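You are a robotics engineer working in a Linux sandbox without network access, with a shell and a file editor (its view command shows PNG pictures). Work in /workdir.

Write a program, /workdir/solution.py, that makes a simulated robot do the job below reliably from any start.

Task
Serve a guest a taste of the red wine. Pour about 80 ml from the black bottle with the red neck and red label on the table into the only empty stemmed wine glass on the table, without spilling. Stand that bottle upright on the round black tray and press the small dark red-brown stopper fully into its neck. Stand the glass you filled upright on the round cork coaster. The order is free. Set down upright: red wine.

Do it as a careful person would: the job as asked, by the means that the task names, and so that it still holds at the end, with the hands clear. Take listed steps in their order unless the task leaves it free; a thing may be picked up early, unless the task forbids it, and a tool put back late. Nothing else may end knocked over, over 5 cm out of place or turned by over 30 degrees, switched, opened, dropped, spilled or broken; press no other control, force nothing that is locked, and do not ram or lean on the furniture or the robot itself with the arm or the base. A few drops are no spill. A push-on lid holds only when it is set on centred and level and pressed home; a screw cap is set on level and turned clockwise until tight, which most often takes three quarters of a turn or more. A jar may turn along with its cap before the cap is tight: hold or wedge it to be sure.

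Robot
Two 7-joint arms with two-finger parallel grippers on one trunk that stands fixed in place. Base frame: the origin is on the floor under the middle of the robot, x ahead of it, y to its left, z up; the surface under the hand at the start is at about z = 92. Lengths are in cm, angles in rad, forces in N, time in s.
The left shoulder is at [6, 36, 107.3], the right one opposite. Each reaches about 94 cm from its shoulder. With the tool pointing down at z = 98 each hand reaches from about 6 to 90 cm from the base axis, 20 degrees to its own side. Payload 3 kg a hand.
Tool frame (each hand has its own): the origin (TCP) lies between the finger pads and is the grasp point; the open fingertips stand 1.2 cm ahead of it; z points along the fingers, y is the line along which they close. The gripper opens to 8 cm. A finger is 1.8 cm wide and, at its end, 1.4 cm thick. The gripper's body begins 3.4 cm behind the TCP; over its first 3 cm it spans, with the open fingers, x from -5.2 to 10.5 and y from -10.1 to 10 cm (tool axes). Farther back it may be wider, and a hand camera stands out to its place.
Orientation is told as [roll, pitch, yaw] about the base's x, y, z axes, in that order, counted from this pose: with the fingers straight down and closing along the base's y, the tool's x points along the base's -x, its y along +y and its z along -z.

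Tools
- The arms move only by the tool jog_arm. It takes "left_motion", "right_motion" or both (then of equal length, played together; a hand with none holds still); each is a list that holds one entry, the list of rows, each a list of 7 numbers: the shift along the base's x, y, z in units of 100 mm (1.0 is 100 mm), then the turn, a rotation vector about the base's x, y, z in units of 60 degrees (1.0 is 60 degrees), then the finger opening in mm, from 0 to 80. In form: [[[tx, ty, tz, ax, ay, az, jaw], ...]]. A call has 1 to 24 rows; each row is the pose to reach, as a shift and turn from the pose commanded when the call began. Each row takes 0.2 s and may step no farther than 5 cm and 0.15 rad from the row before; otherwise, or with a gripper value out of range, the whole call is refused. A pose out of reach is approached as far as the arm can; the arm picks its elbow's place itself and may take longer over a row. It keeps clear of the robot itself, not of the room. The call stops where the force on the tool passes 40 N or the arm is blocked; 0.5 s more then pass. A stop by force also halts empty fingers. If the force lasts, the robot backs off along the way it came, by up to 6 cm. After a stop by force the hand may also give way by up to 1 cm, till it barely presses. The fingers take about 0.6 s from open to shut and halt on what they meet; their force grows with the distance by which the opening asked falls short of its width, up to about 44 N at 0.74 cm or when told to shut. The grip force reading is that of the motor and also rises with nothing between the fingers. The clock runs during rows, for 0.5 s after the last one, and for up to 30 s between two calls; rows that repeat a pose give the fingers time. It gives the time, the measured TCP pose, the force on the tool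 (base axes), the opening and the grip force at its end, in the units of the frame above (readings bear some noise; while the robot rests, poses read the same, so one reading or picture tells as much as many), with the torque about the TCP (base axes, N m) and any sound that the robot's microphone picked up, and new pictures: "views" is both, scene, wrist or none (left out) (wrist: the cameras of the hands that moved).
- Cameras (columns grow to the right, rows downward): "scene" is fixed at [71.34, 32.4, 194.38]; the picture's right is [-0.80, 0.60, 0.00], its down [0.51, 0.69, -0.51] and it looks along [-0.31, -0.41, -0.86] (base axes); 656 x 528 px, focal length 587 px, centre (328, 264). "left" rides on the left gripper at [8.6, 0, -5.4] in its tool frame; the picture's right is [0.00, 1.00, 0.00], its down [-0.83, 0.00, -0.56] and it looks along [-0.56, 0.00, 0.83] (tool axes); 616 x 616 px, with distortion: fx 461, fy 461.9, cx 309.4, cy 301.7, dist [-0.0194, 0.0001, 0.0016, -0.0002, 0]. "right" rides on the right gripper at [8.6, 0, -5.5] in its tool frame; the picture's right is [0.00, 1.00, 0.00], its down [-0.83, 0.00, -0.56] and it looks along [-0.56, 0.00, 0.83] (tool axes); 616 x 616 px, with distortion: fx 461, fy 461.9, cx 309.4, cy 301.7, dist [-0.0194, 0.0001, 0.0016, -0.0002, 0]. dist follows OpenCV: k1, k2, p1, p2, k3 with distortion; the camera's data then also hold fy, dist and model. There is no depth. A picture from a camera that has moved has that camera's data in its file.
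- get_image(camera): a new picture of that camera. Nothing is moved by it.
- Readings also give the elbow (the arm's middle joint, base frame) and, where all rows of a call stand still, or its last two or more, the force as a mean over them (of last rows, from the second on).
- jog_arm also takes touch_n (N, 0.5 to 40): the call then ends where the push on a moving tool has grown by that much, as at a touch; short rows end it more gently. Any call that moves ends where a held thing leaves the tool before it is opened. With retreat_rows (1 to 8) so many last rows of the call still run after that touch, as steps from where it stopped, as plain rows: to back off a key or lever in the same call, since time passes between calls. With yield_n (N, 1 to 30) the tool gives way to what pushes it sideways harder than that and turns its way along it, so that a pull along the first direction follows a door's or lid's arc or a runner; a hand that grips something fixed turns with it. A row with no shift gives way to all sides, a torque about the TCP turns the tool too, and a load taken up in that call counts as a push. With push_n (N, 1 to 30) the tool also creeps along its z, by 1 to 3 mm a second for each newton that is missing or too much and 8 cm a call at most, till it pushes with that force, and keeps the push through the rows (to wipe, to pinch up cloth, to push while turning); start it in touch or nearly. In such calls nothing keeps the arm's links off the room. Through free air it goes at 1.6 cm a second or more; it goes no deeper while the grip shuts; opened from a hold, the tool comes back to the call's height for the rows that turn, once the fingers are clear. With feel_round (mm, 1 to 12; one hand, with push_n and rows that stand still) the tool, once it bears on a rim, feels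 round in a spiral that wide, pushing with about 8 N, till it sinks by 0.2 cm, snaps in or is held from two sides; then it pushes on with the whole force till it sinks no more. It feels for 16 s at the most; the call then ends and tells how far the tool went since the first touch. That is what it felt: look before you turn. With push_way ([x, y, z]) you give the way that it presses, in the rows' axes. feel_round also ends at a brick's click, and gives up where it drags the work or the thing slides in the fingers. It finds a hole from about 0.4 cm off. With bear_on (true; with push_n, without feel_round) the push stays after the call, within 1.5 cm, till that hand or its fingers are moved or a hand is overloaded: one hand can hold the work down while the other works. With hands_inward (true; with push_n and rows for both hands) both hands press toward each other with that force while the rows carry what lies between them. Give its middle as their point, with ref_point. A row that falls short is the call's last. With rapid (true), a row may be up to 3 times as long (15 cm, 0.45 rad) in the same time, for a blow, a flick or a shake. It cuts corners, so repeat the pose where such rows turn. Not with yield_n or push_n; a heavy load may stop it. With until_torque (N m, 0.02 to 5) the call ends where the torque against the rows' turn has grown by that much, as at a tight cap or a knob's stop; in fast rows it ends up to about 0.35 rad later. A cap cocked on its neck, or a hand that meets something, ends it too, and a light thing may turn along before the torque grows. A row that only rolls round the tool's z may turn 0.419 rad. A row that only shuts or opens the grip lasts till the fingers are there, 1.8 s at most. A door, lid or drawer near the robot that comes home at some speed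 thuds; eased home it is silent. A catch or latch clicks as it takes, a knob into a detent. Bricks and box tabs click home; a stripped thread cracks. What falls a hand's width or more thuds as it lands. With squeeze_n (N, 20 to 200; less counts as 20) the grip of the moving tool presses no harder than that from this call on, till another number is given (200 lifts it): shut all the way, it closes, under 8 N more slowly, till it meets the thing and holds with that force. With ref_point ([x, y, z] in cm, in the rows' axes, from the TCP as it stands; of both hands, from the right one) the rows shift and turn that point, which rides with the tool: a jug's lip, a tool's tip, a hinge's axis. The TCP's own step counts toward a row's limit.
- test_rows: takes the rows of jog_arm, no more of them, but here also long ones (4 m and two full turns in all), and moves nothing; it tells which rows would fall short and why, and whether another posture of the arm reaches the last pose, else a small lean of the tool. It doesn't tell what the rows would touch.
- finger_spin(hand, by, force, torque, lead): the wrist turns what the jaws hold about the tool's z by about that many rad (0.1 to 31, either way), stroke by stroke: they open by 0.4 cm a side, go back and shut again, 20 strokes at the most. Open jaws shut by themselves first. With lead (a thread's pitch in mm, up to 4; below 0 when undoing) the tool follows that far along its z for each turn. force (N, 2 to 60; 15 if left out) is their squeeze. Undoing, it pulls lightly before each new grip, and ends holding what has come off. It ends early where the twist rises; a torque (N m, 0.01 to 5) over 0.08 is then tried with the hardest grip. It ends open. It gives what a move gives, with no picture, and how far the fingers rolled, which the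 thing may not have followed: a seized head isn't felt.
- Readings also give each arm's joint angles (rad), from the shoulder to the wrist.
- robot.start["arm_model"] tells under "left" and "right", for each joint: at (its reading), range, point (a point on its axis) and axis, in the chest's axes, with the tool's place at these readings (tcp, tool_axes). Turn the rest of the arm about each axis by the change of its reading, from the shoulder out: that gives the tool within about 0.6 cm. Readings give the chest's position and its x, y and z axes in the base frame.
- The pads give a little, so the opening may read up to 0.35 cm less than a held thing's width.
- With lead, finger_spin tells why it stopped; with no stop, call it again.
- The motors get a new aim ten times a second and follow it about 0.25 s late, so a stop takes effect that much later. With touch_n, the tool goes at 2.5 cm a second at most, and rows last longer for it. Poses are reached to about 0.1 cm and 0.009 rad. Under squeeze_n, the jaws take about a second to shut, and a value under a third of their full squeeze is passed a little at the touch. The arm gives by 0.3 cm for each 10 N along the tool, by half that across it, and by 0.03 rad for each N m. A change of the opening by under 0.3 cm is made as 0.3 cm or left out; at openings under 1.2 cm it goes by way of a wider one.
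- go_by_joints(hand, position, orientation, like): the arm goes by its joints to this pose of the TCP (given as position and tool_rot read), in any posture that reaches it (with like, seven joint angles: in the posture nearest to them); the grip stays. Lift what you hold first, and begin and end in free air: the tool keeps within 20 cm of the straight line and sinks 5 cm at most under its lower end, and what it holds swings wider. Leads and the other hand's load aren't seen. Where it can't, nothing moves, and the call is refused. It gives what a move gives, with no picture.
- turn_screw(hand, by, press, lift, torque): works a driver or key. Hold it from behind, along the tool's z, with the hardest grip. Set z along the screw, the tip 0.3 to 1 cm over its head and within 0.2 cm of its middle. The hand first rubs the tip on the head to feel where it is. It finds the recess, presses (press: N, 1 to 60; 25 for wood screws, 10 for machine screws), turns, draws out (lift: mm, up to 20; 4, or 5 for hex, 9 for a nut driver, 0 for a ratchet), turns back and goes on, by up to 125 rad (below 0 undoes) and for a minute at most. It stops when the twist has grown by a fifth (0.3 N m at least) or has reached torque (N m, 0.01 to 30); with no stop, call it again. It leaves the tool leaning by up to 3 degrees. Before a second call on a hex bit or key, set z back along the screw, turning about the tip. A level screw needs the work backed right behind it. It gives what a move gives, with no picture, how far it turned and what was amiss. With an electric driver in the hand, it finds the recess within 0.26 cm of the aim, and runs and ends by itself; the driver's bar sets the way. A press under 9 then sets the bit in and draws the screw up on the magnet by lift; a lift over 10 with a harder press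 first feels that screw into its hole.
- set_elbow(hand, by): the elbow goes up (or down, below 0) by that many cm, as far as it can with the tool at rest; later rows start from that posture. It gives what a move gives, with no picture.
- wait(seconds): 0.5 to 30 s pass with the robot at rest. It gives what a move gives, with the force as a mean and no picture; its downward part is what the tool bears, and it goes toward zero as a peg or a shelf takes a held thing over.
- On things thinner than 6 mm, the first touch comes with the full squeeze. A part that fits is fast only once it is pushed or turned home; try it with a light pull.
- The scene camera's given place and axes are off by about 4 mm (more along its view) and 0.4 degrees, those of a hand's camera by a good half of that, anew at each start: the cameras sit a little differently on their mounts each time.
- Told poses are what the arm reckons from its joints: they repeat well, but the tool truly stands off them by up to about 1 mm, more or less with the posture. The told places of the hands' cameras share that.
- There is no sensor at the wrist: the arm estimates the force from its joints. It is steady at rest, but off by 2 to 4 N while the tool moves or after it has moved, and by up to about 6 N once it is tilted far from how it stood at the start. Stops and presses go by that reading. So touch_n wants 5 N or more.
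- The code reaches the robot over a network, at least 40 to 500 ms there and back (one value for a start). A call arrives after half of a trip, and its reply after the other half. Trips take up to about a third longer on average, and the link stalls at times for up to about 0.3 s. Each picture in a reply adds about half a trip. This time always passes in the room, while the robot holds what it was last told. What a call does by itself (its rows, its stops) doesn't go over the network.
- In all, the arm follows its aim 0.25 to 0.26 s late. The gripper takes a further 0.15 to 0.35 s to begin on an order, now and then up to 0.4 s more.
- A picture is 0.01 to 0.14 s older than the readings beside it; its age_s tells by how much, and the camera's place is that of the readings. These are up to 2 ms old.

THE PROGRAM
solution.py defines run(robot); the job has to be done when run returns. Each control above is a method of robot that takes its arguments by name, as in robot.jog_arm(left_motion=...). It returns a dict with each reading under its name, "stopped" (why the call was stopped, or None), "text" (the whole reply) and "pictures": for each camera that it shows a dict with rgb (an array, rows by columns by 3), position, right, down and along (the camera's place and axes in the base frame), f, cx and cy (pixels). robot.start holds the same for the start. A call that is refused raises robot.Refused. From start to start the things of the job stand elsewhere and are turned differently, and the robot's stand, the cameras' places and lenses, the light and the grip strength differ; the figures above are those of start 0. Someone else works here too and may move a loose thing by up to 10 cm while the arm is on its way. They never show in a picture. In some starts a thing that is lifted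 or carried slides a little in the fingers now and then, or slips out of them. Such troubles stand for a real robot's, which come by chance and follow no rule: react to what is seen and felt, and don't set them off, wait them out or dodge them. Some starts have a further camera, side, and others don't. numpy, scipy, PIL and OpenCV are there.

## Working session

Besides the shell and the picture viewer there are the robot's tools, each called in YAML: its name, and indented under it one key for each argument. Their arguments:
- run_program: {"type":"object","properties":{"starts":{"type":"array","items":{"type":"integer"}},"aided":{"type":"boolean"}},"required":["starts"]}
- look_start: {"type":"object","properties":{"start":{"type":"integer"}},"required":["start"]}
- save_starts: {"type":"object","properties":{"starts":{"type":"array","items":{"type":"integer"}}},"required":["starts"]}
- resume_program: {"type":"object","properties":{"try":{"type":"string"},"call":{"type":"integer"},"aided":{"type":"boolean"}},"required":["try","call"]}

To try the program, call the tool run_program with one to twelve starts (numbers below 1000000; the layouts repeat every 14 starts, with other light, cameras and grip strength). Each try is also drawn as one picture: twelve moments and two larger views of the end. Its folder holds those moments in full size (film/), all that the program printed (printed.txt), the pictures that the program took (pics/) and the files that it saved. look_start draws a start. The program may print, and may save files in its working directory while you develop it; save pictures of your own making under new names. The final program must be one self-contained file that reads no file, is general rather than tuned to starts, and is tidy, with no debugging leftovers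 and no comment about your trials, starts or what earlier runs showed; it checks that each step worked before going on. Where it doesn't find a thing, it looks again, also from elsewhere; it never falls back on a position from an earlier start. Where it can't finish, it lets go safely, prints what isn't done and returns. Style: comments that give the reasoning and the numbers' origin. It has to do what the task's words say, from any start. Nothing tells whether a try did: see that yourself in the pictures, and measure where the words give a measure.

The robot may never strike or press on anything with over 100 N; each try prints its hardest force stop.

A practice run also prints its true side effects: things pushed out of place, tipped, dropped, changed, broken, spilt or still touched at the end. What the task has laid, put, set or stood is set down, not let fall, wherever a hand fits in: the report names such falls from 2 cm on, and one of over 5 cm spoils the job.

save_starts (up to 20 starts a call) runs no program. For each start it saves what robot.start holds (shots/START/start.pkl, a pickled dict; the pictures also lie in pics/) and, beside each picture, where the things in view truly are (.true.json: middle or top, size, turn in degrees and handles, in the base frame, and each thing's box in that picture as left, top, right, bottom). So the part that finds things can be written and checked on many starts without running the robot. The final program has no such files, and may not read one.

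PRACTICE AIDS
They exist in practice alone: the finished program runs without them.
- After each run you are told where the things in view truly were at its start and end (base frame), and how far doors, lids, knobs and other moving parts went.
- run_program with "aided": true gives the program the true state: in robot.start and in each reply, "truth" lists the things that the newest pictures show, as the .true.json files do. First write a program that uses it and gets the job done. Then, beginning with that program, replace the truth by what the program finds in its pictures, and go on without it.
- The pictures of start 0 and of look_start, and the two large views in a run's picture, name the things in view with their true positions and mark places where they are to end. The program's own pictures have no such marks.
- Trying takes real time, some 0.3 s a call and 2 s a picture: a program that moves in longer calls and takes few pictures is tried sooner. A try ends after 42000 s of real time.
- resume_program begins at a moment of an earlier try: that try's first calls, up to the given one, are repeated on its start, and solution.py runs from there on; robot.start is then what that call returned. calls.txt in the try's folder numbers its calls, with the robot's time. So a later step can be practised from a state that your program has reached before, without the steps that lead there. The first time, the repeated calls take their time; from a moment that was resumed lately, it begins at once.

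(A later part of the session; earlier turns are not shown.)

```bash
cd /workdir/dev; cat src/e_arm.py src/f_pour.py
```

```text
# ---------------------------------------------------------------- arms

BENT_WRIST = 0.25       # rad of the sixth joint; a straighter wrist flips at the least turn


class Chain:
    """One arm's kinematics, to learn beforehand which poses it reaches and in what posture."""

    def __init__(self, start, hand):
        model = start["arm_model"][hand]
        chest, origin = np.array(start["chest axes"]).T, np.array(start["chest position"])
        self.rest, self.limits = np.array(model["at"]), np.array(model["range"]).T
        self.points = np.array(model["point"]) @ chest.T + origin
        self.axes = np.array(model["axis"]) @ chest.T
        self.tcp = chest @ np.array(model["tcp"]) + origin
        self.tool = chest @ np.array(model["tool_axes"]).T
        self.shoulder = self.points[0]
        self.side = np.sign(self.shoulder[1])

    def outward(self, xy):
        """The heading from the shoulder to a place."""
        return bearing(np.asarray(xy) - self.shoulder[:2])

    def forward(self, joints):
        rotation, shift, points, axes = np.eye(3), np.zeros(3), [], []
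        for point, axis, angle in zip(self.points, self.axes, joints - self.rest):
            points.append(rotation @ point + shift)
            axes.append(rotation @ axis)
            step = turn(axes[-1] * angle)
            rotation, shift = step @ rotation, step @ (shift - points[-1]) + points[-1]
        return rotation @ self.tcp + shift, rotation @ self.tool, np.array(points), np.array(axes)

    def balls(self, joints):
        """The hand and the forearm, which is 13 cm thick, as spheres: their centres and radii."""
        tcp, tool, points, _ = self.forward(np.asarray(joints))
        centres = np.vstack([tcp + HAND_BALLS[:, :3] @ tool.T, np.linspace(points[3], points[5], 6), points[6]])
        return centres, np.append(HAND_BALLS[:, 3], [6.5] * 7)

    def solve(self, pose, seed):
        """Joint angles near the seed for a pose, 0.15 rad or more from every stop; else None."""
        joints, wanted = np.array(seed, float), aim(*pose[3:])
        low, high = self.limits[0] + 0.15, self.limits[1] - 0.15
        low[1] = -0.8                       # the robot refuses to lay its elbow farther back
        low[3] = 0.6                        # the elbow straightens at 0.47 rad
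        for _ in range(60):
            tcp, tool, points, axes = self.forward(joints)
            error = np.append((pose[:3] - tcp) / 30, turn_between(tool, wanted))
            if np.abs(error).max() < 3e-3:
                return joints
            jacobian = np.vstack([np.cross(axes, tcp - points).T / 30, axes.T])
            step = jacobian.T @ np.linalg.solve(jacobian @ jacobian.T + 2e-3 * np.eye(6), error)
            joints = np.clip(joints + step * min(1, 0.3 / np.abs(step).max()), low, high)
        return None

    def posture(self, poses):
        """Joint angles for the first pose from which the arm can go on through the others; else None."""
        out = np.radians(self.outward(poses[0][:2])) * np.sign(self.axes[0, 2])
        way = np.vstack([poses[0], *(np.linspace(start, end, 6)[1:] for start, end in zip(poses, poses[1:]))])
        found = []
        # The wrist bent down (camera up or down), or folded to either side for level fingers.
        for wrist in ((0, 1.4, -2.9), (0, 1.4, 0), (-2.1, 1.3, -0.6), (2.1, 1.3, 0.6)):
            chain = [[out, 0.0, 0.0, 1.8, *wrist]]
            for pose in way:
                chain.append(self.solve(pose, chain[-1]))
                # A leap between two near poses means that the wrist would have to flip.
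                if chain[-1] is None or len(chain) > 2 and np.abs(chain[-1] - chain[-2])[2::2].max() > 0.7:
                    break
            else:
                # A twisted upper arm (third joint) lowers the elbow toward the table.
                chain = np.array(chain)
                strain = np.abs(chain[1:, [2, 4]]).max(0) @ [1.0, 0.3] + 0.8 * (chain[1:, 5].min() < BENT_WRIST)
                found.append((strain, chain[1]))
        return min(found, key=lambda item: item[0])[1] if found else None

    def entry(self, poses):
        """Where a joint move should end to begin these poses, and in what posture; else None.

        Joint moves don't go near full stretch; there they end short, and rows do the rest.
        """
        for short in (0, 8, 16):
            entry = poses[0] - [*(short * toward(self.outward(poses[0][:2]))), 0, 0, 0, 0]
            posture = self.posture([entry, *poses])
            if posture is not None and posture[3] > 0.9:
                return entry, posture
        return None


class Slipped(Trouble):
    """A held thing left the fingers."""


class NoWay(Trouble):
    """A long move can't be made."""


class Arms:
    """The robot's controls in terms of poses."""

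    def __init__(self, robot):
        self.robot, self.readings = robot, robot.start
        self.chains = {hand: Chain(robot.start, hand) for hand in HANDS}
        self.mounts = {hand: Mount(robot.start["pictures"][hand], self.tool(hand)) for hand in HANDS}
        self.pose = {hand: np.append(self.tool(hand)[0], [0, 90, 0]) for hand in HANDS}
        self.jaw = {hand: 80 for hand in HANDS}
        self.held = {hand: None for hand in HANDS}      # the opening, while it holds something
        self.snaps = 0                                  # heard so far

    def call(self, control, **arguments):
        try:
            self.readings = getattr(self.robot, control)(**arguments)
        except self.robot.Refused as refusal:
            raise Trouble(f"{control} was refused: {refusal}") from None
        self.snaps += "snap" in str(self.readings.get("heard"))
        return self.readings["stopped"]

    def tool(self, hand):
        return np.array(self.readings[hand + "_position"]), axes_of(self.readings[hand + "_tool_rot"])

    def opening(self, hand):
        return self.readings[hand + "_grip_width"]

    def view(self, hand, picture):
        return View(picture, self.tool(hand), self.opening(hand), self.mounts[hand])

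    def look(self, hand, settle=True):
        if settle:
            self.call("wait", seconds=0.5)
        return self.view(hand, self.robot.get_image(camera=hand)["pictures"][hand])

    def rows(self, hand, poses, origin):
        """Poses as jog_arm's rows: shifts in units of 10 cm, turns in units of 60 degrees."""
        return [[[*map(float, (pose[:3] - origin[0]) / 10),
                  *map(float, turn_between(origin[1], aim(*pose[3:])) / np.radians(60)), self.jaw[hand]]
                 for pose in poses]]

    def check_hold(self, hand):
        if self.held[hand] is not None and self.opening(hand) < self.held[hand] - 1.0:
            self.held[hand] = None
            raise Slipped(f"the {hand} hand lost its hold")

    def follow(self, hand, way, pace=3.0, spin=6.0, **options):
        """Move through poses, easing in and out, by at most pace cm and spin degrees a row.

        Returns whether a touch that was asked for ended the move.
        """
        way = np.vstack([np.append(self.tool(hand)[0], self.pose[hand][3:]), way])
        steps = np.diff(way, axis=0)
        effort = np.maximum(length(steps[:, :3]) / pace, np.abs(steps[:, 3:]).sum(1) / spin)
        effort = np.append(0, np.cumsum(effort + 1e-6))
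        while effort[-1] > 0:
            # A call has 24 rows, and easing makes the middle ones 1.5 times as long as the mean.
            reach = min(effort[-1], 16)
            share = np.linspace(0, 1, int(np.ceil(1.5 * reach)) + 1)[1:]
            marks = reach * share ** 2 * (3 - 2 * share)
            poses = np.stack([np.interp(marks, effort, values) for values in way.T], -1)
            stopped = self.call("jog_arm", **{hand + "_motion": self.rows(hand, poses, self.tool(hand))}, **options)
            place, axes = self.tool(hand)
            misses = [length(pose[:3] - place) + 20 * length(turn_between(axes, aim(*pose[3:]))) for pose in poses]
            self.pose[hand] = np.append(place, poses[np.argmin(misses)][3:]) if stopped or misses[-1] > 1.5 else poses[-1]
            if stopped and self.held[hand] is not None:
                self.call("wait", seconds=0.5)          # lets the jaws shut if they are empty
            self.check_hold(hand)
            if stopped and "touch_n" in options:
                return True
            if stopped or misses[-1] > 1.5:
                raise Trouble(f"the {hand} arm didn't get there: {stopped or 'it fell short'}")
            effort -= reach
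        return False

    def shift(self, hand, by, **options):
        return self.follow(hand, [self.pose[hand] + np.append(by, [0, 0, 0])], **options)

    def nudge(self, hand, pose):
        """One short row, counted from the last aim so that the arm's small errors don't add up."""
        origin = self.pose[hand][:3], aim(*self.pose[hand][3:])
        stopped = self.call("jog_arm", **{hand + "_motion": self.rows(hand, [pose], origin)})
        self.pose[hand] = pose
        self.check_hold(hand)
        if stopped:
            raise Trouble(f"the {hand} arm was stopped: {stopped}")

    def swing(self, hand, place, axes, posture, splits=2):
        """A move by the joints. One that the robot refuses as too sweeping is made in halves."""
        try:
            self.readings = self.robot.go_by_joints(hand=hand, position=place.tolist(),
                                                    orientation=rpy_of(axes).tolist(), like=posture.tolist())
        except self.robot.Refused:
            middle = (posture + self.readings[hand + "_joint angles"]) / 2
            halfway, turned = self.chains[hand].forward(middle)[:2]
            halfway[2] = (place[2] + self.tool(hand)[0][2]) / 2
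            return (splits > 0 and self.swing(hand, halfway, turned, middle, splits - 1)
                    and self.swing(hand, place, axes, posture, splits - 1))
        if self.readings["stopped"]:
            self.pose[hand] = pose_of(*self.tool(hand))
            raise Trouble(f"the {hand} arm was stopped: {self.readings['stopped']}")
        return True

    def first_in_reach(self, hand, poses, bend):
        """The first pose that leaves the elbow bent by that many rad; else the last."""
        for pose in poses:
            joints = self.chains[hand].solve(pose, self.readings[hand + "_joint angles"])
            if joints is not None and joints[3] > bend:
                break
        return pose

    def barred(self, hand, posture):
        """Whether a joint move to that posture would graze the other arm."""
        other = other_hand(hand)
        fixed, radii = self.chains[other].balls(self.readings[other + "_joint angles"])
        gaps = [(length(self.chains[hand].balls(joints)[0][:, None] - fixed) - radii[:, None] - radii).min()
                for joints in np.linspace(self.readings[hand + "_joint angles"], posture, 16)]
        return min(gaps) < min(gaps[0], 0)

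    def travel(self, hand, poses):
        """Go through free air to the first pose, in a posture that suits all of them."""
        entry, posture = self.chains[hand].entry(poses) or (None, None)
        if entry is None or self.barred(hand, posture) or not self.swing(hand, entry[:3], aim(*entry[3:]), posture):
            self.pose[hand] = pose_of(*self.tool(hand))
            raise NoWay(f"the {hand} arm finds no way to {np.round(poses[0][:3])}")
        self.pose[hand] = entry
        if length(entry - poses[0]) > 1:
            self.follow(hand, poses[:1])

    def settle(self, hand, xy):
        """Take out the 1 mm by which the arm misses its aim, going by its own readings."""
        for _ in range(4):
            miss = xy - self.tool(hand)[0][:2]
            if length(miss) < 0.04:
                break
            self.nudge(hand, self.pose[hand] + [*(0.7 * miss), 0, 0, 0, 0])
        self.pose[hand] = pose_at(self.tool(hand)[0], self.pose[hand])

    def push(self, hand, force, rows):
        """Press straight down and ease off again. Returns the TCP's height under the push."""
        before = self.readings[hand + "_wrist_force"][2]
        self.stand(hand, rows, push_n=force, push_way=[0, 0, -1])
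        height = self.tool(hand)[0][2]
        # The push stays after the call, the aim lying 0.55 mm under the tool for each newton.
        self.pose[hand] = pose_at(self.tool(hand)[0], self.pose[hand])
        ease = 0.055 * np.clip(self.readings[hand + "_wrist_force"][2] - before, 0, force)
        self.nudge(hand, self.pose[hand] + [0, 0, ease, 0, 0, 0])
        self.pose[hand] = pose_at(self.tool(hand)[0], self.pose[hand])
        return height

    def stand(self, hand, rows, **options):
        """Rows that keep the pose: time for the fingers, or for a push."""
        return self.call("jog_arm", **{hand + "_motion": [[[0, 0, 0, 0, 0, 0, self.jaw[hand]]] * rows]}, **options)

    def grip(self, hand, squeeze, width):
        """Shut the jaws on something of that width; they open again if it isn't there."""
        self.jaw[hand] = 0
        self.stand(hand, 3, squeeze_n=squeeze)
        if abs(self.opening(hand) - width) > 0.5:
            found = self.opening(hand)
            self.release(hand)
            raise Trouble(f"the {hand} jaws shut to {found} cm, not to {width} cm")
        self.held[hand] = self.opening(hand)

    def release(self, hand):
        self.jaw[hand], self.held[hand] = 80, None
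        for _ in range(3):
            self.stand(hand, 2)
            if self.opening(hand) > 7.85:
                break



# ---------------------------------------------------------------- pouring

SERVING, SHORTFALL = 80.0, 7.0      # ml; a glass that lacks more than that is topped up
# The mouth's way: tilt, how far ahead and left of the glass's axis, and height. It comes in
# over the rim before any wine can run, and stays a little short because the stream arcs
# forward. All along, the neck clears the glass by 1 cm and the foot the tray's rim by 3.
MOUTH_WAY = np.array([(0, -2, -13.6, 37.6), (30, -1, -6, 36), (55, 0, -0.8, 28), (70, 0, -0.6, 25.4), (90, 0, -0.6, 24.2)])
BODY_GRIP = 12.6    # about the filled bottle's centre of mass; the palm then clears the tray's rim
DRY_TILT = 75.0     # even a full bottle keeps its wine up to about 80 degrees
EYE_LEVEL = 12.9    # just over the wine's surface, which then shows as a line
NECK = [[(27.2, 1.52), (BOTTLE_H, 1.52)], [(BOTTLE_H, 0.95)]]       # from the red foil up, and the bore


class Gauge:
    """Reads the wine in the glass from how far up the bowl has darkened."""

    def __init__(self, view, foot, held):
        self.held = held        # what the glass is known to hold
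        self.heights = np.arange(9.35, 15, 0.04)
        radii = np.interp(self.heights, *np.transpose(GLASS_BOWL))
        across = at_height(toward(bearing(foot - view.eye) + 90), 0.0)
        spread = radii[:, None] * np.linspace(-0.75, 0.75, 61)
        self.points = foot + self.heights[:, None, None] * UP + spread[..., None] * across
        self.empty = self.light(view)
        # Where the room behind the bowl is as dark as wine, nothing can be told.
        self.weight = ramp(self.empty, 3.6, 4.3)

    def light(self, view):
        return sample(blur(view.log.mean(2), 1.0), view.project(self.points))

    def read(self, view):
        """The surface glints, so the dark edge lies 1.5 mm under it."""
        darker = ramp(self.empty - self.light(view), 0.2, 0.6)
        votes = ((darker - 0.5) * self.weight).mean(1)
        edge = self.heights[np.append(0, np.cumsum(votes))[:-1].argmax()]
        return max(np.interp(edge + 0.15, *CAPACITY.T), self.held)


class Pour:
    """The right hand tilts the bottle to the left over the glass; the left hand's camera watches."""

    def __init__(self, job):
        self.job, self.arms = job, job.arms
        self.slid = 0.0         # how far the bottle has sunk between the pads
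        # With level fingers the right wrist rolls freely only when turned some 38 degrees outward.
        self.heading = self.arms.chains["right"].outward(job.at["tray"][:2] + [0, -6]) - 38

    @property
    def tilt(self):
        return 180 - self.arms.pose["right"][5]

    @property
    def mouth(self):
        """The mouth in the right tool's frame; the pads grip 5 mm short of the bottle's axis."""
        return np.array([BOTTLE_H - BODY_GRIP - self.slid, 0, 0.5])

    def pose(self, tilt):
        ahead, left, height = (np.interp(tilt, MOUTH_WAY[:, 0], values) for values in MOUTH_WAY.T[1:])
        mouth = self.job.at["glass"] + at_height(ahead * toward(self.heading) + left * toward(self.heading + 90), height)
        return np.append(mouth - aim(self.heading, 0, 180 - tilt) @ self.mouth, [self.heading, 0, 180 - tilt])

    def tilt_to(self, tilt, spin=4.0):
        way = [self.pose(angle) for angle in np.linspace(self.tilt, tilt, 20)[1:]]
        self.arms.follow("right", way, pace=spin / 2, spin=spin)

    def take_bottle(self):
        """Grasp the bottle round its body with level fingers, coming from behind."""
        job, arms = self.job, self.arms

        def pose(back, height=BODY_GRIP):
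            return np.append(job.at["bottle"] + at_height(-back * toward(self.heading), height), [self.heading, 0, 180])

        planned = job.at["bottle"]
        job.overlook("left", "tray")
        job.go("right", [pose(8, TRANSIT - 4), pose(8), pose(0.5), self.pose(45), self.pose(90)])
        arms.follow("right", [pose(8)], pace=4.5)
        job.confirm("left", "tray", "glass", "bottle")
        if length(job.at["bottle"] - planned) > 1.5:
            raise Trouble("the bottle was moved")
        # The body fills the jaws to 2.5 mm a side, so this hand's own camera has the last word.
        view = arms.look("right", settle=False)
        job.at["bottle"] = refine([view], [[(0, BOTTLE_R), (21, BOTTLE_R)]], job.at["bottle"], 0.7)[0]
        job.note("bottle", job.at["bottle"], 0, True)
        arms.follow("right", [pose(6)])
        if arms.follow("right", [pose(0.5)], pace=1.0, touch_n=7):
            raise Trouble("the hand met the bottle on its way round it")
        arms.grip("right", 200, 2 * BOTTLE_R)
        job.load["right"] = "bottle", BODY_GRIP, arms.pose["right"].copy()

    def watch(self):
        """Bring the left camera to the wine's level, 27 cm from the glass; at a dip of 32 it looks level."""
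        job, arms, choices = self.job, self.arms, []
        # From 60 degrees to the right, the dark bottle is never behind the wine.
        for offset in (-60, -52, -68, -44, -76):
            heading = self.heading + offset
            eye = job.at["glass"] + at_height(-27 * toward(heading), EYE_LEVEL)
            pose = np.append(eye - aim(heading, 32, 0) @ arms.mounts["left"].place, [heading, 32, 0])
            way = [pose + [0, 0, 26, 0, 0, 0], pose]
            if arms.chains["left"].entry(way):
                choices.append((job.room.crowding("left", None, pose[None])[0] + abs(offset + 60) / 8, way))
        if not choices:
            raise Trouble("the left camera can't be brought beside the glass")
        way = min(choices, key=lambda choice: choice[0])[1]
        arms.travel("left", way)
        arms.follow("left", way[1:], pace=4.0)

    def check(self):
        """Look whether the glass is in its place and the bottle has slid. Returns the view and the glass's foot in it."""
        job, view = self.job, self.arms.look("left")
        foot, fit = refine([view], THINGS["glass"]["parts"], job.at["glass"], 0.8, free_height=True)
        job.note("glass", foot, fit, True)
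        if fit < 0.2:
            raise Trouble("the glass isn't where it was stood")
        place, axes = self.arms.tool("right")
        base = place + axes @ self.mouth - BOTTLE_H * axes[:, 0]
        # Sideways, the search allows for the hand's give under the load and for the camera's error.
        slides, aside = np.arange(-1.5, 5.5, 0.1), grid((-0.6, 0.65, -0.75, 0.8), 0.15).reshape(-1, 1, 2)
        shifts = (aside @ axes[:, 1:].T - slides[:, None] * axes[:, 0]).reshape(-1, 3)
        foil = base + np.linspace(27.8, 31.8, 9)[:, None] * axes[:, 0]
        red = sample(view.layer("red"), view.project(foil + shifts[:, None])).mean(1)
        score = red * edge_fit([view], NECK, base, shifts, axes[:, [1, 2, 0]])
        slide = slides[score.argmax() % len(slides)]
        job.note("slide", np.append(slide, shifts[score.argmax()] @ axes), score.max(), True)
        if score.max() < 0.05:
            raise Trouble("the bottle's neck isn't where the hand should hold it")
        # The tilted neck points at the camera, so small slides can't be told from noise.
        if abs(slide) > 1.0:
            self.slid = max(self.slid + slide, 0.0)
            job.load["right"] = "bottle", BODY_GRIP + self.slid, job.load["right"][2]
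        return view, foot

    def flow(self, gauge):
        """Tilt on by the gauge's readings, till the wine on its way will make up the serving."""
        arms, job, times, amounts = self.arms, self.job, [], []
        while self.tilt < 98:               # steeper, it would glug and splash; by then it has run dry
            amounts.append(gauge.read(arms.look("left", settle=False)))
            times.append(arms.readings["clock"])
            cycle = min(np.diff(times)[-3:], default=1.0)
            # The surface heaves by several ml, so a line is laid through the last 5.5 s of readings.
            since = np.array(times) - times[-1]
            recent = since > -max(5.5, 2.5 * cycle)
            rate, job.poured = (np.polyfit(since[recent], np.array(amounts)[recent], 1) if recent.sum() > 2
                                else (0.0, amounts[-1]))
            job.note("flow", np.array([times[-1], self.tilt, amounts[-1], job.poured, rate, cycle]), 0, True)
            # Wine goes on coming for about 1.5 cycles, but the stream heaps the surface up by one cycle's worth.
            spare = (SERVING - job.poured) / max(rate, 0.5) - 0.5 * cycle
            if spare < cycle:
                time.sleep(max(spare, 0))
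                return
            # Each degree sets some 60 ml free. The stream (ml/s) is thinned toward the end,
            # and till it starts the bottle creeps on by 0.4 degrees a second.
            wanted = np.clip((SERVING - job.poured) / 6, 2, 5) if job.poured > 4 else 10
            step = np.clip(cycle * (0.04 * (wanted - rate) + rate / 60), -0.7, 0.9)
            arms.nudge("right", self.pose(self.tilt + step))
        job.dry = True

    def fill(self):
        """Pour, let the wine come to rest and read it; top it up if it falls short."""
        job, resume = self.job, DRY_TILT + 4
        self.tilt_to(DRY_TILT, spin=3.0)
        self.check()
        self.tilt_to(DRY_TILT)
        gauge = Gauge(*self.check(), job.poured)
        while not job.served:
            self.tilt_to(resume, spin=0.7)      # any faster, a wave would spurt from the mouth
            self.flow(gauge)
            resume = self.tilt - 1.5
            self.tilt_to(DRY_TILT, spin=8.0)
            self.arms.call("wait", seconds=2)
            job.poured = gauge.held = gauge.read(self.arms.look("left"))
            job.note("poured", np.array([job.poured]), 0, True)

    def run(self):
        job, arms = self.job, self.arms
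        self.take_bottle()
        self.watch()
        arms.follow("right", [self.pose(0)], pace=1.0)
        self.check()
        if self.slid > 3:                   # so far off its middle, the bottle would pry the jaws open
            raise Slipped(f"the bottle slid {self.slid:.1f} cm through the fingers")
        try:
            self.fill()
        finally:
            if job.poured > 10:
                job.sought["glass"] = filled_glass(job.poured)
            if arms.held["right"] is not None:
                self.tilt_to(0)
        self.check()
        job.put("right")
        job.rise("left")
        job.confirm("left", "tray", "glass", "bottle")
```

```bash
cd /workdir/dev; sed -n 1,330p src/g_job.py
```

```text
# ---------------------------------------------------------------- the job

# How each thing is taken from above.
#   height: of the TCP; width: what the jaws then read; touch: the force that ends a set-down.
#   looks: places (back, up) from the grasp where the hand stops to look on its way in.
# The glass is taken just under its rim, where it is narrow enough for the 8 cm jaws,
# and only with 25 N. The camera is on top there, so that it looks down on the rim.
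GRIPS = {
    "glass": dict(hands=("left", "right"), height=GLASS_H - 0.7, dips=(60, 75, 45, 35), roll=180,
                  squeeze=25, width=7.35, touch=5, looks=[(0, 14), (0, 4.5)]),
    "bottle": dict(hands=("right", "left"), height=29.5, dips=(15,), roll=180,
                   squeeze=200, width=3.0, touch=10, looks=[(4, 8), (4, 0)]),
    "stopper": dict(hands=("left", "right"), height=STOPPER_H - 0.6, dips=(90, 80, 100, 70), roll=0,
                    squeeze=200, width=3.1, touch=5, looks=[(0, 20), (0, 6.9)]),
}
SUPPORT = {"tray": TRAY_FLOOR, "coaster": COASTER_H}
TRANSIT = 46.0      # TCP height for long moves: they may sink 5 cm, and the hand still clears the bottle
CARRY = 4.5         # a carried foot passes over the tray's 2.4 cm rim, yet hasn't far to fall
MOVED_BY = 13.0     # others move a thing by 10 cm at most
# Where glass and bottle stand on the tray (ahead, left of its middle, as the pouring hand
# sees it). The floor has 12.6 cm radius, and the 20 cm wide palms need 14 cm between them.
ON_TRAY = {"glass": (1.0, 7.6), "bottle": (-1.0, -6.0)}
WITHIN_TRAY = 8.5   # so far from the middle, the bottle's foot is still wholly on the tray's floor
ON_COASTER = 1.0    # and the glass's foot wholly on the coaster
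ROUNDS, SURVEYS = 12, 5     # the most that one step may take
HOVER = 3.5         # the plug's tip over the mouth; from there the camera sees both
MOUTH = [[(33.3, 0.95)], [(32.85, 1.6), (33.15, 1.55), (33.35, 1.35)]]      # the black bore and the lip
FINGERTIP = 1.2     # ahead of the TCP
LYING_GRIP = 1.8    # TCP height at a fallen stopper; the tilted fingertips then clear the table by 3 mm


class Job:
    def __init__(self, robot):
        self.arms = Arms(robot)
        self.at = {}                        # each thing's foot
        self.floor = TABLE_Z
        self.room = None
        self.surveys, self.unsure = 0, True
        self.sought = dict(THINGS)          # how each thing looks by now
        self.load = {}                      # hand: (thing, the height it is held at, the pose it was lifted from)
        self.grasp, self.failed = None, []  # the latest grasp planned, and those that came to nothing
        self.poured, self.dry, self.corked = 0.0, False, False

    @property
    def served(self):
        return self.poured > SERVING - SHORTFALL or self.dry

    def off(self, name, target):
        """How far a thing stands from the middle of the tray or coaster."""
        return length(self.at[name][:2] - self.at[target][:2]) if name in self.at and target in self.at else np.inf

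    # ------------------------------------------------------------ looking

    def survey(self):
        """Look at the whole table from above; each further survey looks from other places."""
        arms, z = self.arms, self.floor + TRANSIT
        aside = 6 * toward(130 * self.surveys) * (self.surveys > 0)
        views = {hand: [] for hand in HANDS}
        if self.surveys == 0:
            views = {hand: [arms.view(hand, arms.robot.start["pictures"][hand])] for hand in HANDS}
        else:
            self.park("right")
        self.surveys += 1
        for hand, x, y, heading, dip in (("left", 46, 24, 0, 70), ("right", 46, -22, 0, 70), ("right", 66, -26, 0, 54),
                                         ("left", 66, 24, 0, 54), ("left", 62, 0, -20, 54)):
            self.go(hand, [np.array([x + aside[0], y + aside[1], z + 2, heading, dip, 180])])
            views[hand].append(arms.look(hand, settle=False))
            if (hand, x) == ("right", 66):
                self.park("right")
        for hand in HANDS:
            arms.mounts[hand].calibrate(views[hand])
        views = views["left"] + views["right"]
        for name in self.sought:
            if not self.seek(name, views):
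                raise Trouble(f"the {name} wasn't found")
            if name == "tray" and self.room is None:
                # Triangulation is good to 0.5 cm, so only a clear difference overrules the told height.
                seen = refine(views, THINGS[name]["parts"], self.at[name], 2.5, free_height=True)[0]
                if abs(seen[2] - self.floor) > 1.0:
                    self.floor, self.at[name] = seen[2], seen
        self.room = Room(views, self.at, self.floor, {hand: arms.chains[hand].shoulder for hand in HANDS})
        self.unsure = False

    def seek(self, name, views):
        """Find a thing near its last place or, if it still looks as it did at first, anywhere."""
        if name in self.at:
            if self.locate(name, views):
                return True
            # The survey's views may miss what was set down near the robot.
            own = self.overlook(self.free_for(name), name)
            if self.locate(name, [own]) or name == "stopper" and self.rest_of_stopper([own, *views], 40):
                return True
        return self.sought[name] is THINGS[name] and self.locate(name, views, anywhere=True)

    def ground(self, xy):
        """The height of what a thing standing at this place stands on."""
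        for name, radius in (("tray", 12.6), ("coaster", 5.0)):
            if name in self.at and length(xy - self.at[name][:2]) < radius:
                return self.floor + SUPPORT[name]
        return self.floor

    def locate(self, name, views, anywhere=False):
        """Find a thing in these views, near its last place or anywhere, and note where it is."""
        thing, box, floor, taken = self.sought[name], AREA, self.floor, []
        if not anywhere:
            x, y, floor = self.at[name]
            box = (x - MOVED_BY, x + MOVED_BY, y - MOVED_BY, y + MOVED_BY)
            taken = [self.at["bottle"]] if name == "glass" else []
        foot, score = find(views, thing, floor, box, taken)
        if name not in SUPPORT and self.ground(foot[:2]) != floor:
            foot = refine(views, thing["parts"], at_height(foot[:2], self.ground(foot[:2])))[0]
        found = score >= thing["least"]
        self.note(name, foot, score, found)
        if found:
            self.at[name] = foot
        return found

    def rest_of_stopper(self, views, reach):
        """Find the stopper however it lies, and note where. Returns its tilt and heading, or None."""
        score, foot, *rest = find_rest(views, self.ground, self.at["stopper"], reach, self.at["bottle"])
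        self.note("rest", np.append(foot, rest), score, score > 0.45)
        if score < 0.45:                    # a true fit gives 0.65 or more
            return None
        self.at["stopper"] = foot
        return rest

    def note(self, *a): pass

    def park(self, hand):
        """Swing an idle arm out to its own side."""
        chain = self.arms.chains[hand]
        heading = 62.0 * chain.side
        pose = np.array([*(chain.shoulder[:2] + 40 * toward(heading)), self.floor + TRANSIT, heading, 60, 180])
        if length(pose[:3] - self.arms.tool(hand)[0]) > 2:
            self.arms.travel(hand, [pose])

    def go(self, hand, way):
        """Travel to the start of a way; if the other arm bars the move, it is parked first."""
        try:
            self.arms.travel(hand, way)
        except NoWay:
            if other_hand(hand) in self.load:
                raise
            self.rise(other_hand(hand))
            self.park(other_hand(hand))
            self.arms.travel(hand, way)

    def free_for(self, name):
        """The hand that looks best at a thing's place; the other one is taken out of its way."""
        hand = "left" if self.at[name][1] > -12 else "right"
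        self.park(other_hand(hand))
        return hand

    def overlook(self, hand, name):
        """A slanting view of a thing's place, in which a bowl doesn't hide what it stands on."""
        chain, xy = self.arms.chains[hand], self.at[name][:2]
        # The hand stays on its own side, so that the other one can work there meanwhile.
        for offset, distance in product((-45, -25, -65, 0, 25, -90, 50), (20, 28)):
            heading = chain.outward(xy) + offset * chain.side
            pose = np.array([*(xy - distance * toward(heading)), self.floor + TRANSIT + 4, heading, 90, 0])
            if length(pose[:3] - self.arms.tool(hand)[0]) < 1.5:
                return self.arms.look(hand, settle=False)
            if chain.entry([pose]):
                self.go(hand, [pose])
                return self.arms.look(hand)
        raise Trouble(f"the {hand} camera can't be brought over the {name}")

    def confirm(self, hand, target, *names):
        """Look at the tray or coaster and at what should stand on it."""
        view = self.overlook(hand, target)
        for name in (target, *names):
            if not self.locate(name, [view]):
                raise Trouble(f"the {name} isn't to be seen where it was")

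    # ------------------------------------------------------------ taking and setting down

    def stances(self, hand, name, foot):
        """The poses within reach that hold a thing with its foot there, each with its cost."""
        grip, chain, found = GRIPS[name], self.arms.chains[hand], []
        # The fingers point outward from the shoulder, turned by an offset. The wrist has
        # most freedom with level fingers turned by 40 degrees, and with steep ones by 15.
        offsets = np.arange(-90.0, 91, 15) if name == "stopper" else np.arange(-60.0, 61, 15)
        easiest = (40 if name == "bottle" else 15) * chain.side
        for dip in grip["dips"]:
            poses = np.array([[*(foot + grip["height"] * UP), chain.outward(foot[:2]) + offset, dip, grip["roll"]]
                              for offset in offsets])
            costs = self.room.crowding(hand, name, poses) + ((offsets - easiest) / 40) ** 2 + abs(dip - grip["dips"][0]) / 30
            for failed in self.failed:
                costs += 3 * (length(poses - failed) < 8)
            for cost, pose in zip(costs, poses):
                joints = chain.posture([pose]) if cost < 40 else None
                if joints is not None:
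                    found.append((cost + 5 * (joints[5] < BENT_WRIST) + 3 * abs(joints[2]), pose))
        return found

    def approach(self, name, pose):
        """The way in to a grasp: a pose at transit height, then those for looking."""
        way = [pose + [*(-back * toward(pose[3])), up, 0, 0, 0] for back, up in GRIPS[name]["looks"]]
        return [pose_at(at_height(way[0][:2], self.floor + TRANSIT), pose)] + way

    def plan(self, name, goal):
        """A hand and the poses by which it takes a thing and brings it over the goal."""
        over, plans = at_height(goal[:2], max(goal[2], self.floor + CARRY)), []
        for hand in GRIPS[name]["hands"]:
            grasps, ends = self.stances(hand, name, self.at[name]), self.stances(hand, name, over)
            pairs = [(cost + more, grasp, end) for cost, grasp in grasps for more, end in ends if grasp[4] == end[4]]
            for cost, grasp, end in sorted(pairs, key=lambda pair: pair[0])[:40]:
                way = [self.approach(name, grasp)[0], grasp, end]
                if self.arms.chains[hand].entry(way):
                    plans.append((cost, hand, way))
                    break
            if plans and plans[0][0] < 8:       # roomy enough: the second hand needn't be asked
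                break
        if not plans:
            raise Trouble(f"no hand can bring the {name} to its place")
        return min(plans, key=lambda plan: plan[0])[1:]

    def take(self, name, goal):
        """Grasp a thing, looking again and again on the way in.

        Returns the hand that holds it and the pose that would hold it over the goal.
        """
        arms, grip = self.arms, GRIPS[name]
        for _ in range(4):
            hand, way = self.plan(name, goal)
            if name == "bottle":
                self.overlook(other_hand(hand), "tray")     # a held bottle hides the tray from its own camera
            else:
                self.park(other_hand(hand))
            self.grasp = way[1]
            self.go(hand, way)
            if self.home_in(hand, name, way[1]):
                arms.grip(hand, grip["squeeze"], grip["width"])
                self.load[hand] = name, grip["height"], arms.pose[hand].copy()
                if self.sought[name] is THINGS["glass"]:
                    self.sought[name] = MOVED_GLASS
                return hand, way[-1]
            self.rise(hand)
        raise Trouble(f"the {name} keeps moving")

    def home_in(self, hand, name, grasp):
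        """Bring the open jaws round a thing; False if it has moved so far that a new plan is due."""
        def grasp_now():
            return np.append(self.at[name] + GRIPS[name]["height"] * UP, grasp[3:])

        last = len(GRIPS[name]["looks"])
        for stage in [*range(last), last, last, last]:
            before = self.at[name]
            pose = self.approach(name, grasp_now())[stage]
            if length(pose[:3] - self.arms.pose[hand][:3]) > 0.1:
                self.arms.follow(hand, [pose])
            if not self.locate(name, [self.arms.look(hand)]):
                raise Trouble(f"the {name} isn't to be seen under the hand")
            if length(self.at[name][:2] - grasp[:2]) > 2.5:
                return False
            if stage == last and length(self.at[name] - before) < 0.2:
                break
        self.close_in(hand, name, [self.approach(name, grasp_now())[last], grasp_now()])
        return True

    def close_in(self, hand, name, way):
        """The last, slow part of the way to a grasp."""
        self.arms.jaw[hand] = STOPPER_JAW if name == "stopper" else 80
        if self.arms.follow(hand, way, pace=1.0, touch_n=7):
            raise Trouble(f"the hand met something on its way round the {name}")

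    def rise(self, hand):
        """Take an empty hand up to transit height; level fingers first draw back from what is between them."""
        arms, pose = self.arms, self.arms.pose[hand]
        if pose[2] > self.floor + TRANSIT - 1:
            return
        if pose[4] < 30:
            pose = pose - [*(7 * toward(pose[3])), 0, 0, 0, 0]
            arms.follow(hand, [pose])
        # Far out, the arm only gets that high by coming in as well, once it is over the bottle's
        # top or as high as it gets there.
        inward, top = -toward(arms.chains[hand].outward(pose[:2])), self.floor + TRANSIT
        knees = [pose_at(at_height(pose[:2], z), pose) for z in np.arange(top - 8, pose[2], -2)] + [pose]
        tops = [pose_at(at_height(pose[:2] + by * inward, top), pose) for by in range(0, 24, 4)]
        arms.follow(hand, [arms.first_in_reach(hand, knees, 0.7), arms.first_in_reach(hand, tops, 0.9)], pace=4.5)

    def sag(self, hand):
        """How far the load has sunk in the fingers since it was grasped, by the hand's own camera."""
        name = self.load[hand][0]
        view, height = self.arms.look(hand, settle=False), GRIPS[name]["height"]
        # The bottle's neck is so near the camera that its edges are sought in a coarser picture.
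        factor, play = (2, 0.3) if name == "bottle" else (1, 0.15)
        sags = np.arange(-1.5, BULK[name][-1][1] - height + FINGERTIP, 0.07)
        aside = at_height(grid((-play, play + 0.01, -play, play + 0.01), 0.15).reshape(-1, 1, 2), 0.0)
        fit = edge_fit([view.shrunk(factor)], self.sought[name]["parts"], view.tool[0] - height * UP,
                       (aside - sags[:, None] * UP).reshape(-1, 3))
        sag = sags[fit.argmax() % len(sags)]
        self.note("sag", np.array([sag]), fit.max(), True)
        return sag

    def lift(self, hand, to):
        """Lift the load till its foot is at that height, and see that it has come along."""
        name, height, origin = self.load[hand]
        self.arms.shift(hand, (to + height - self.arms.pose[hand][2]) * UP, pace=1.0)
        sag = max(self.sag(hand), 0)
        self.load[hand] = name, height + sag, origin
        if sag > 1.2:
            raise Slipped(f"the {name} slid {sag:.1f} cm through the fingers")

    def carry(self, hand, end, short=0.0):
        """Take the load to a pose, or to that far short of it, round whatever stands in the way."""
        name, height, _ = self.load[hand]
        way = self.room.route(hand, name, self.arms.pose[hand], end, height)
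        way = way[length(way[:, :2] - end[:2]) >= short]
        if len(way):
            self.arms.follow(hand, way, pace=2.5, spin=4.0)

    def sink(self, hand):
        """Lower the load till it touches. Returns how high its foot then is; None if it met nothing."""
        arms, (name, height, origin) = self.arms, self.load[hand]
        lowest = self.floor - 1.0 + origin[2] - self.ground(origin[:2])     # 1 cm too low, had nothing slid
        proud = np.inf
        # The force estimate may jump as the arm sets off, so an early touch has to come twice.
        for _ in range(3):
            if not arms.shift(hand, (lowest - arms.pose[hand][2]) * UP, pace=0.45, touch_n=GRIPS[name]["touch"]):
                return None
            before, proud = proud, arms.pose[hand][2] - height - self.ground(arms.pose[hand][:2])
            if proud < 0.5 or before - proud < 0.2:
                break
        return proud

    def put(self, hand):
        """Sink the load till it stands, let go and withdraw."""
        arms, name = self.arms, self.load[hand][0]
```

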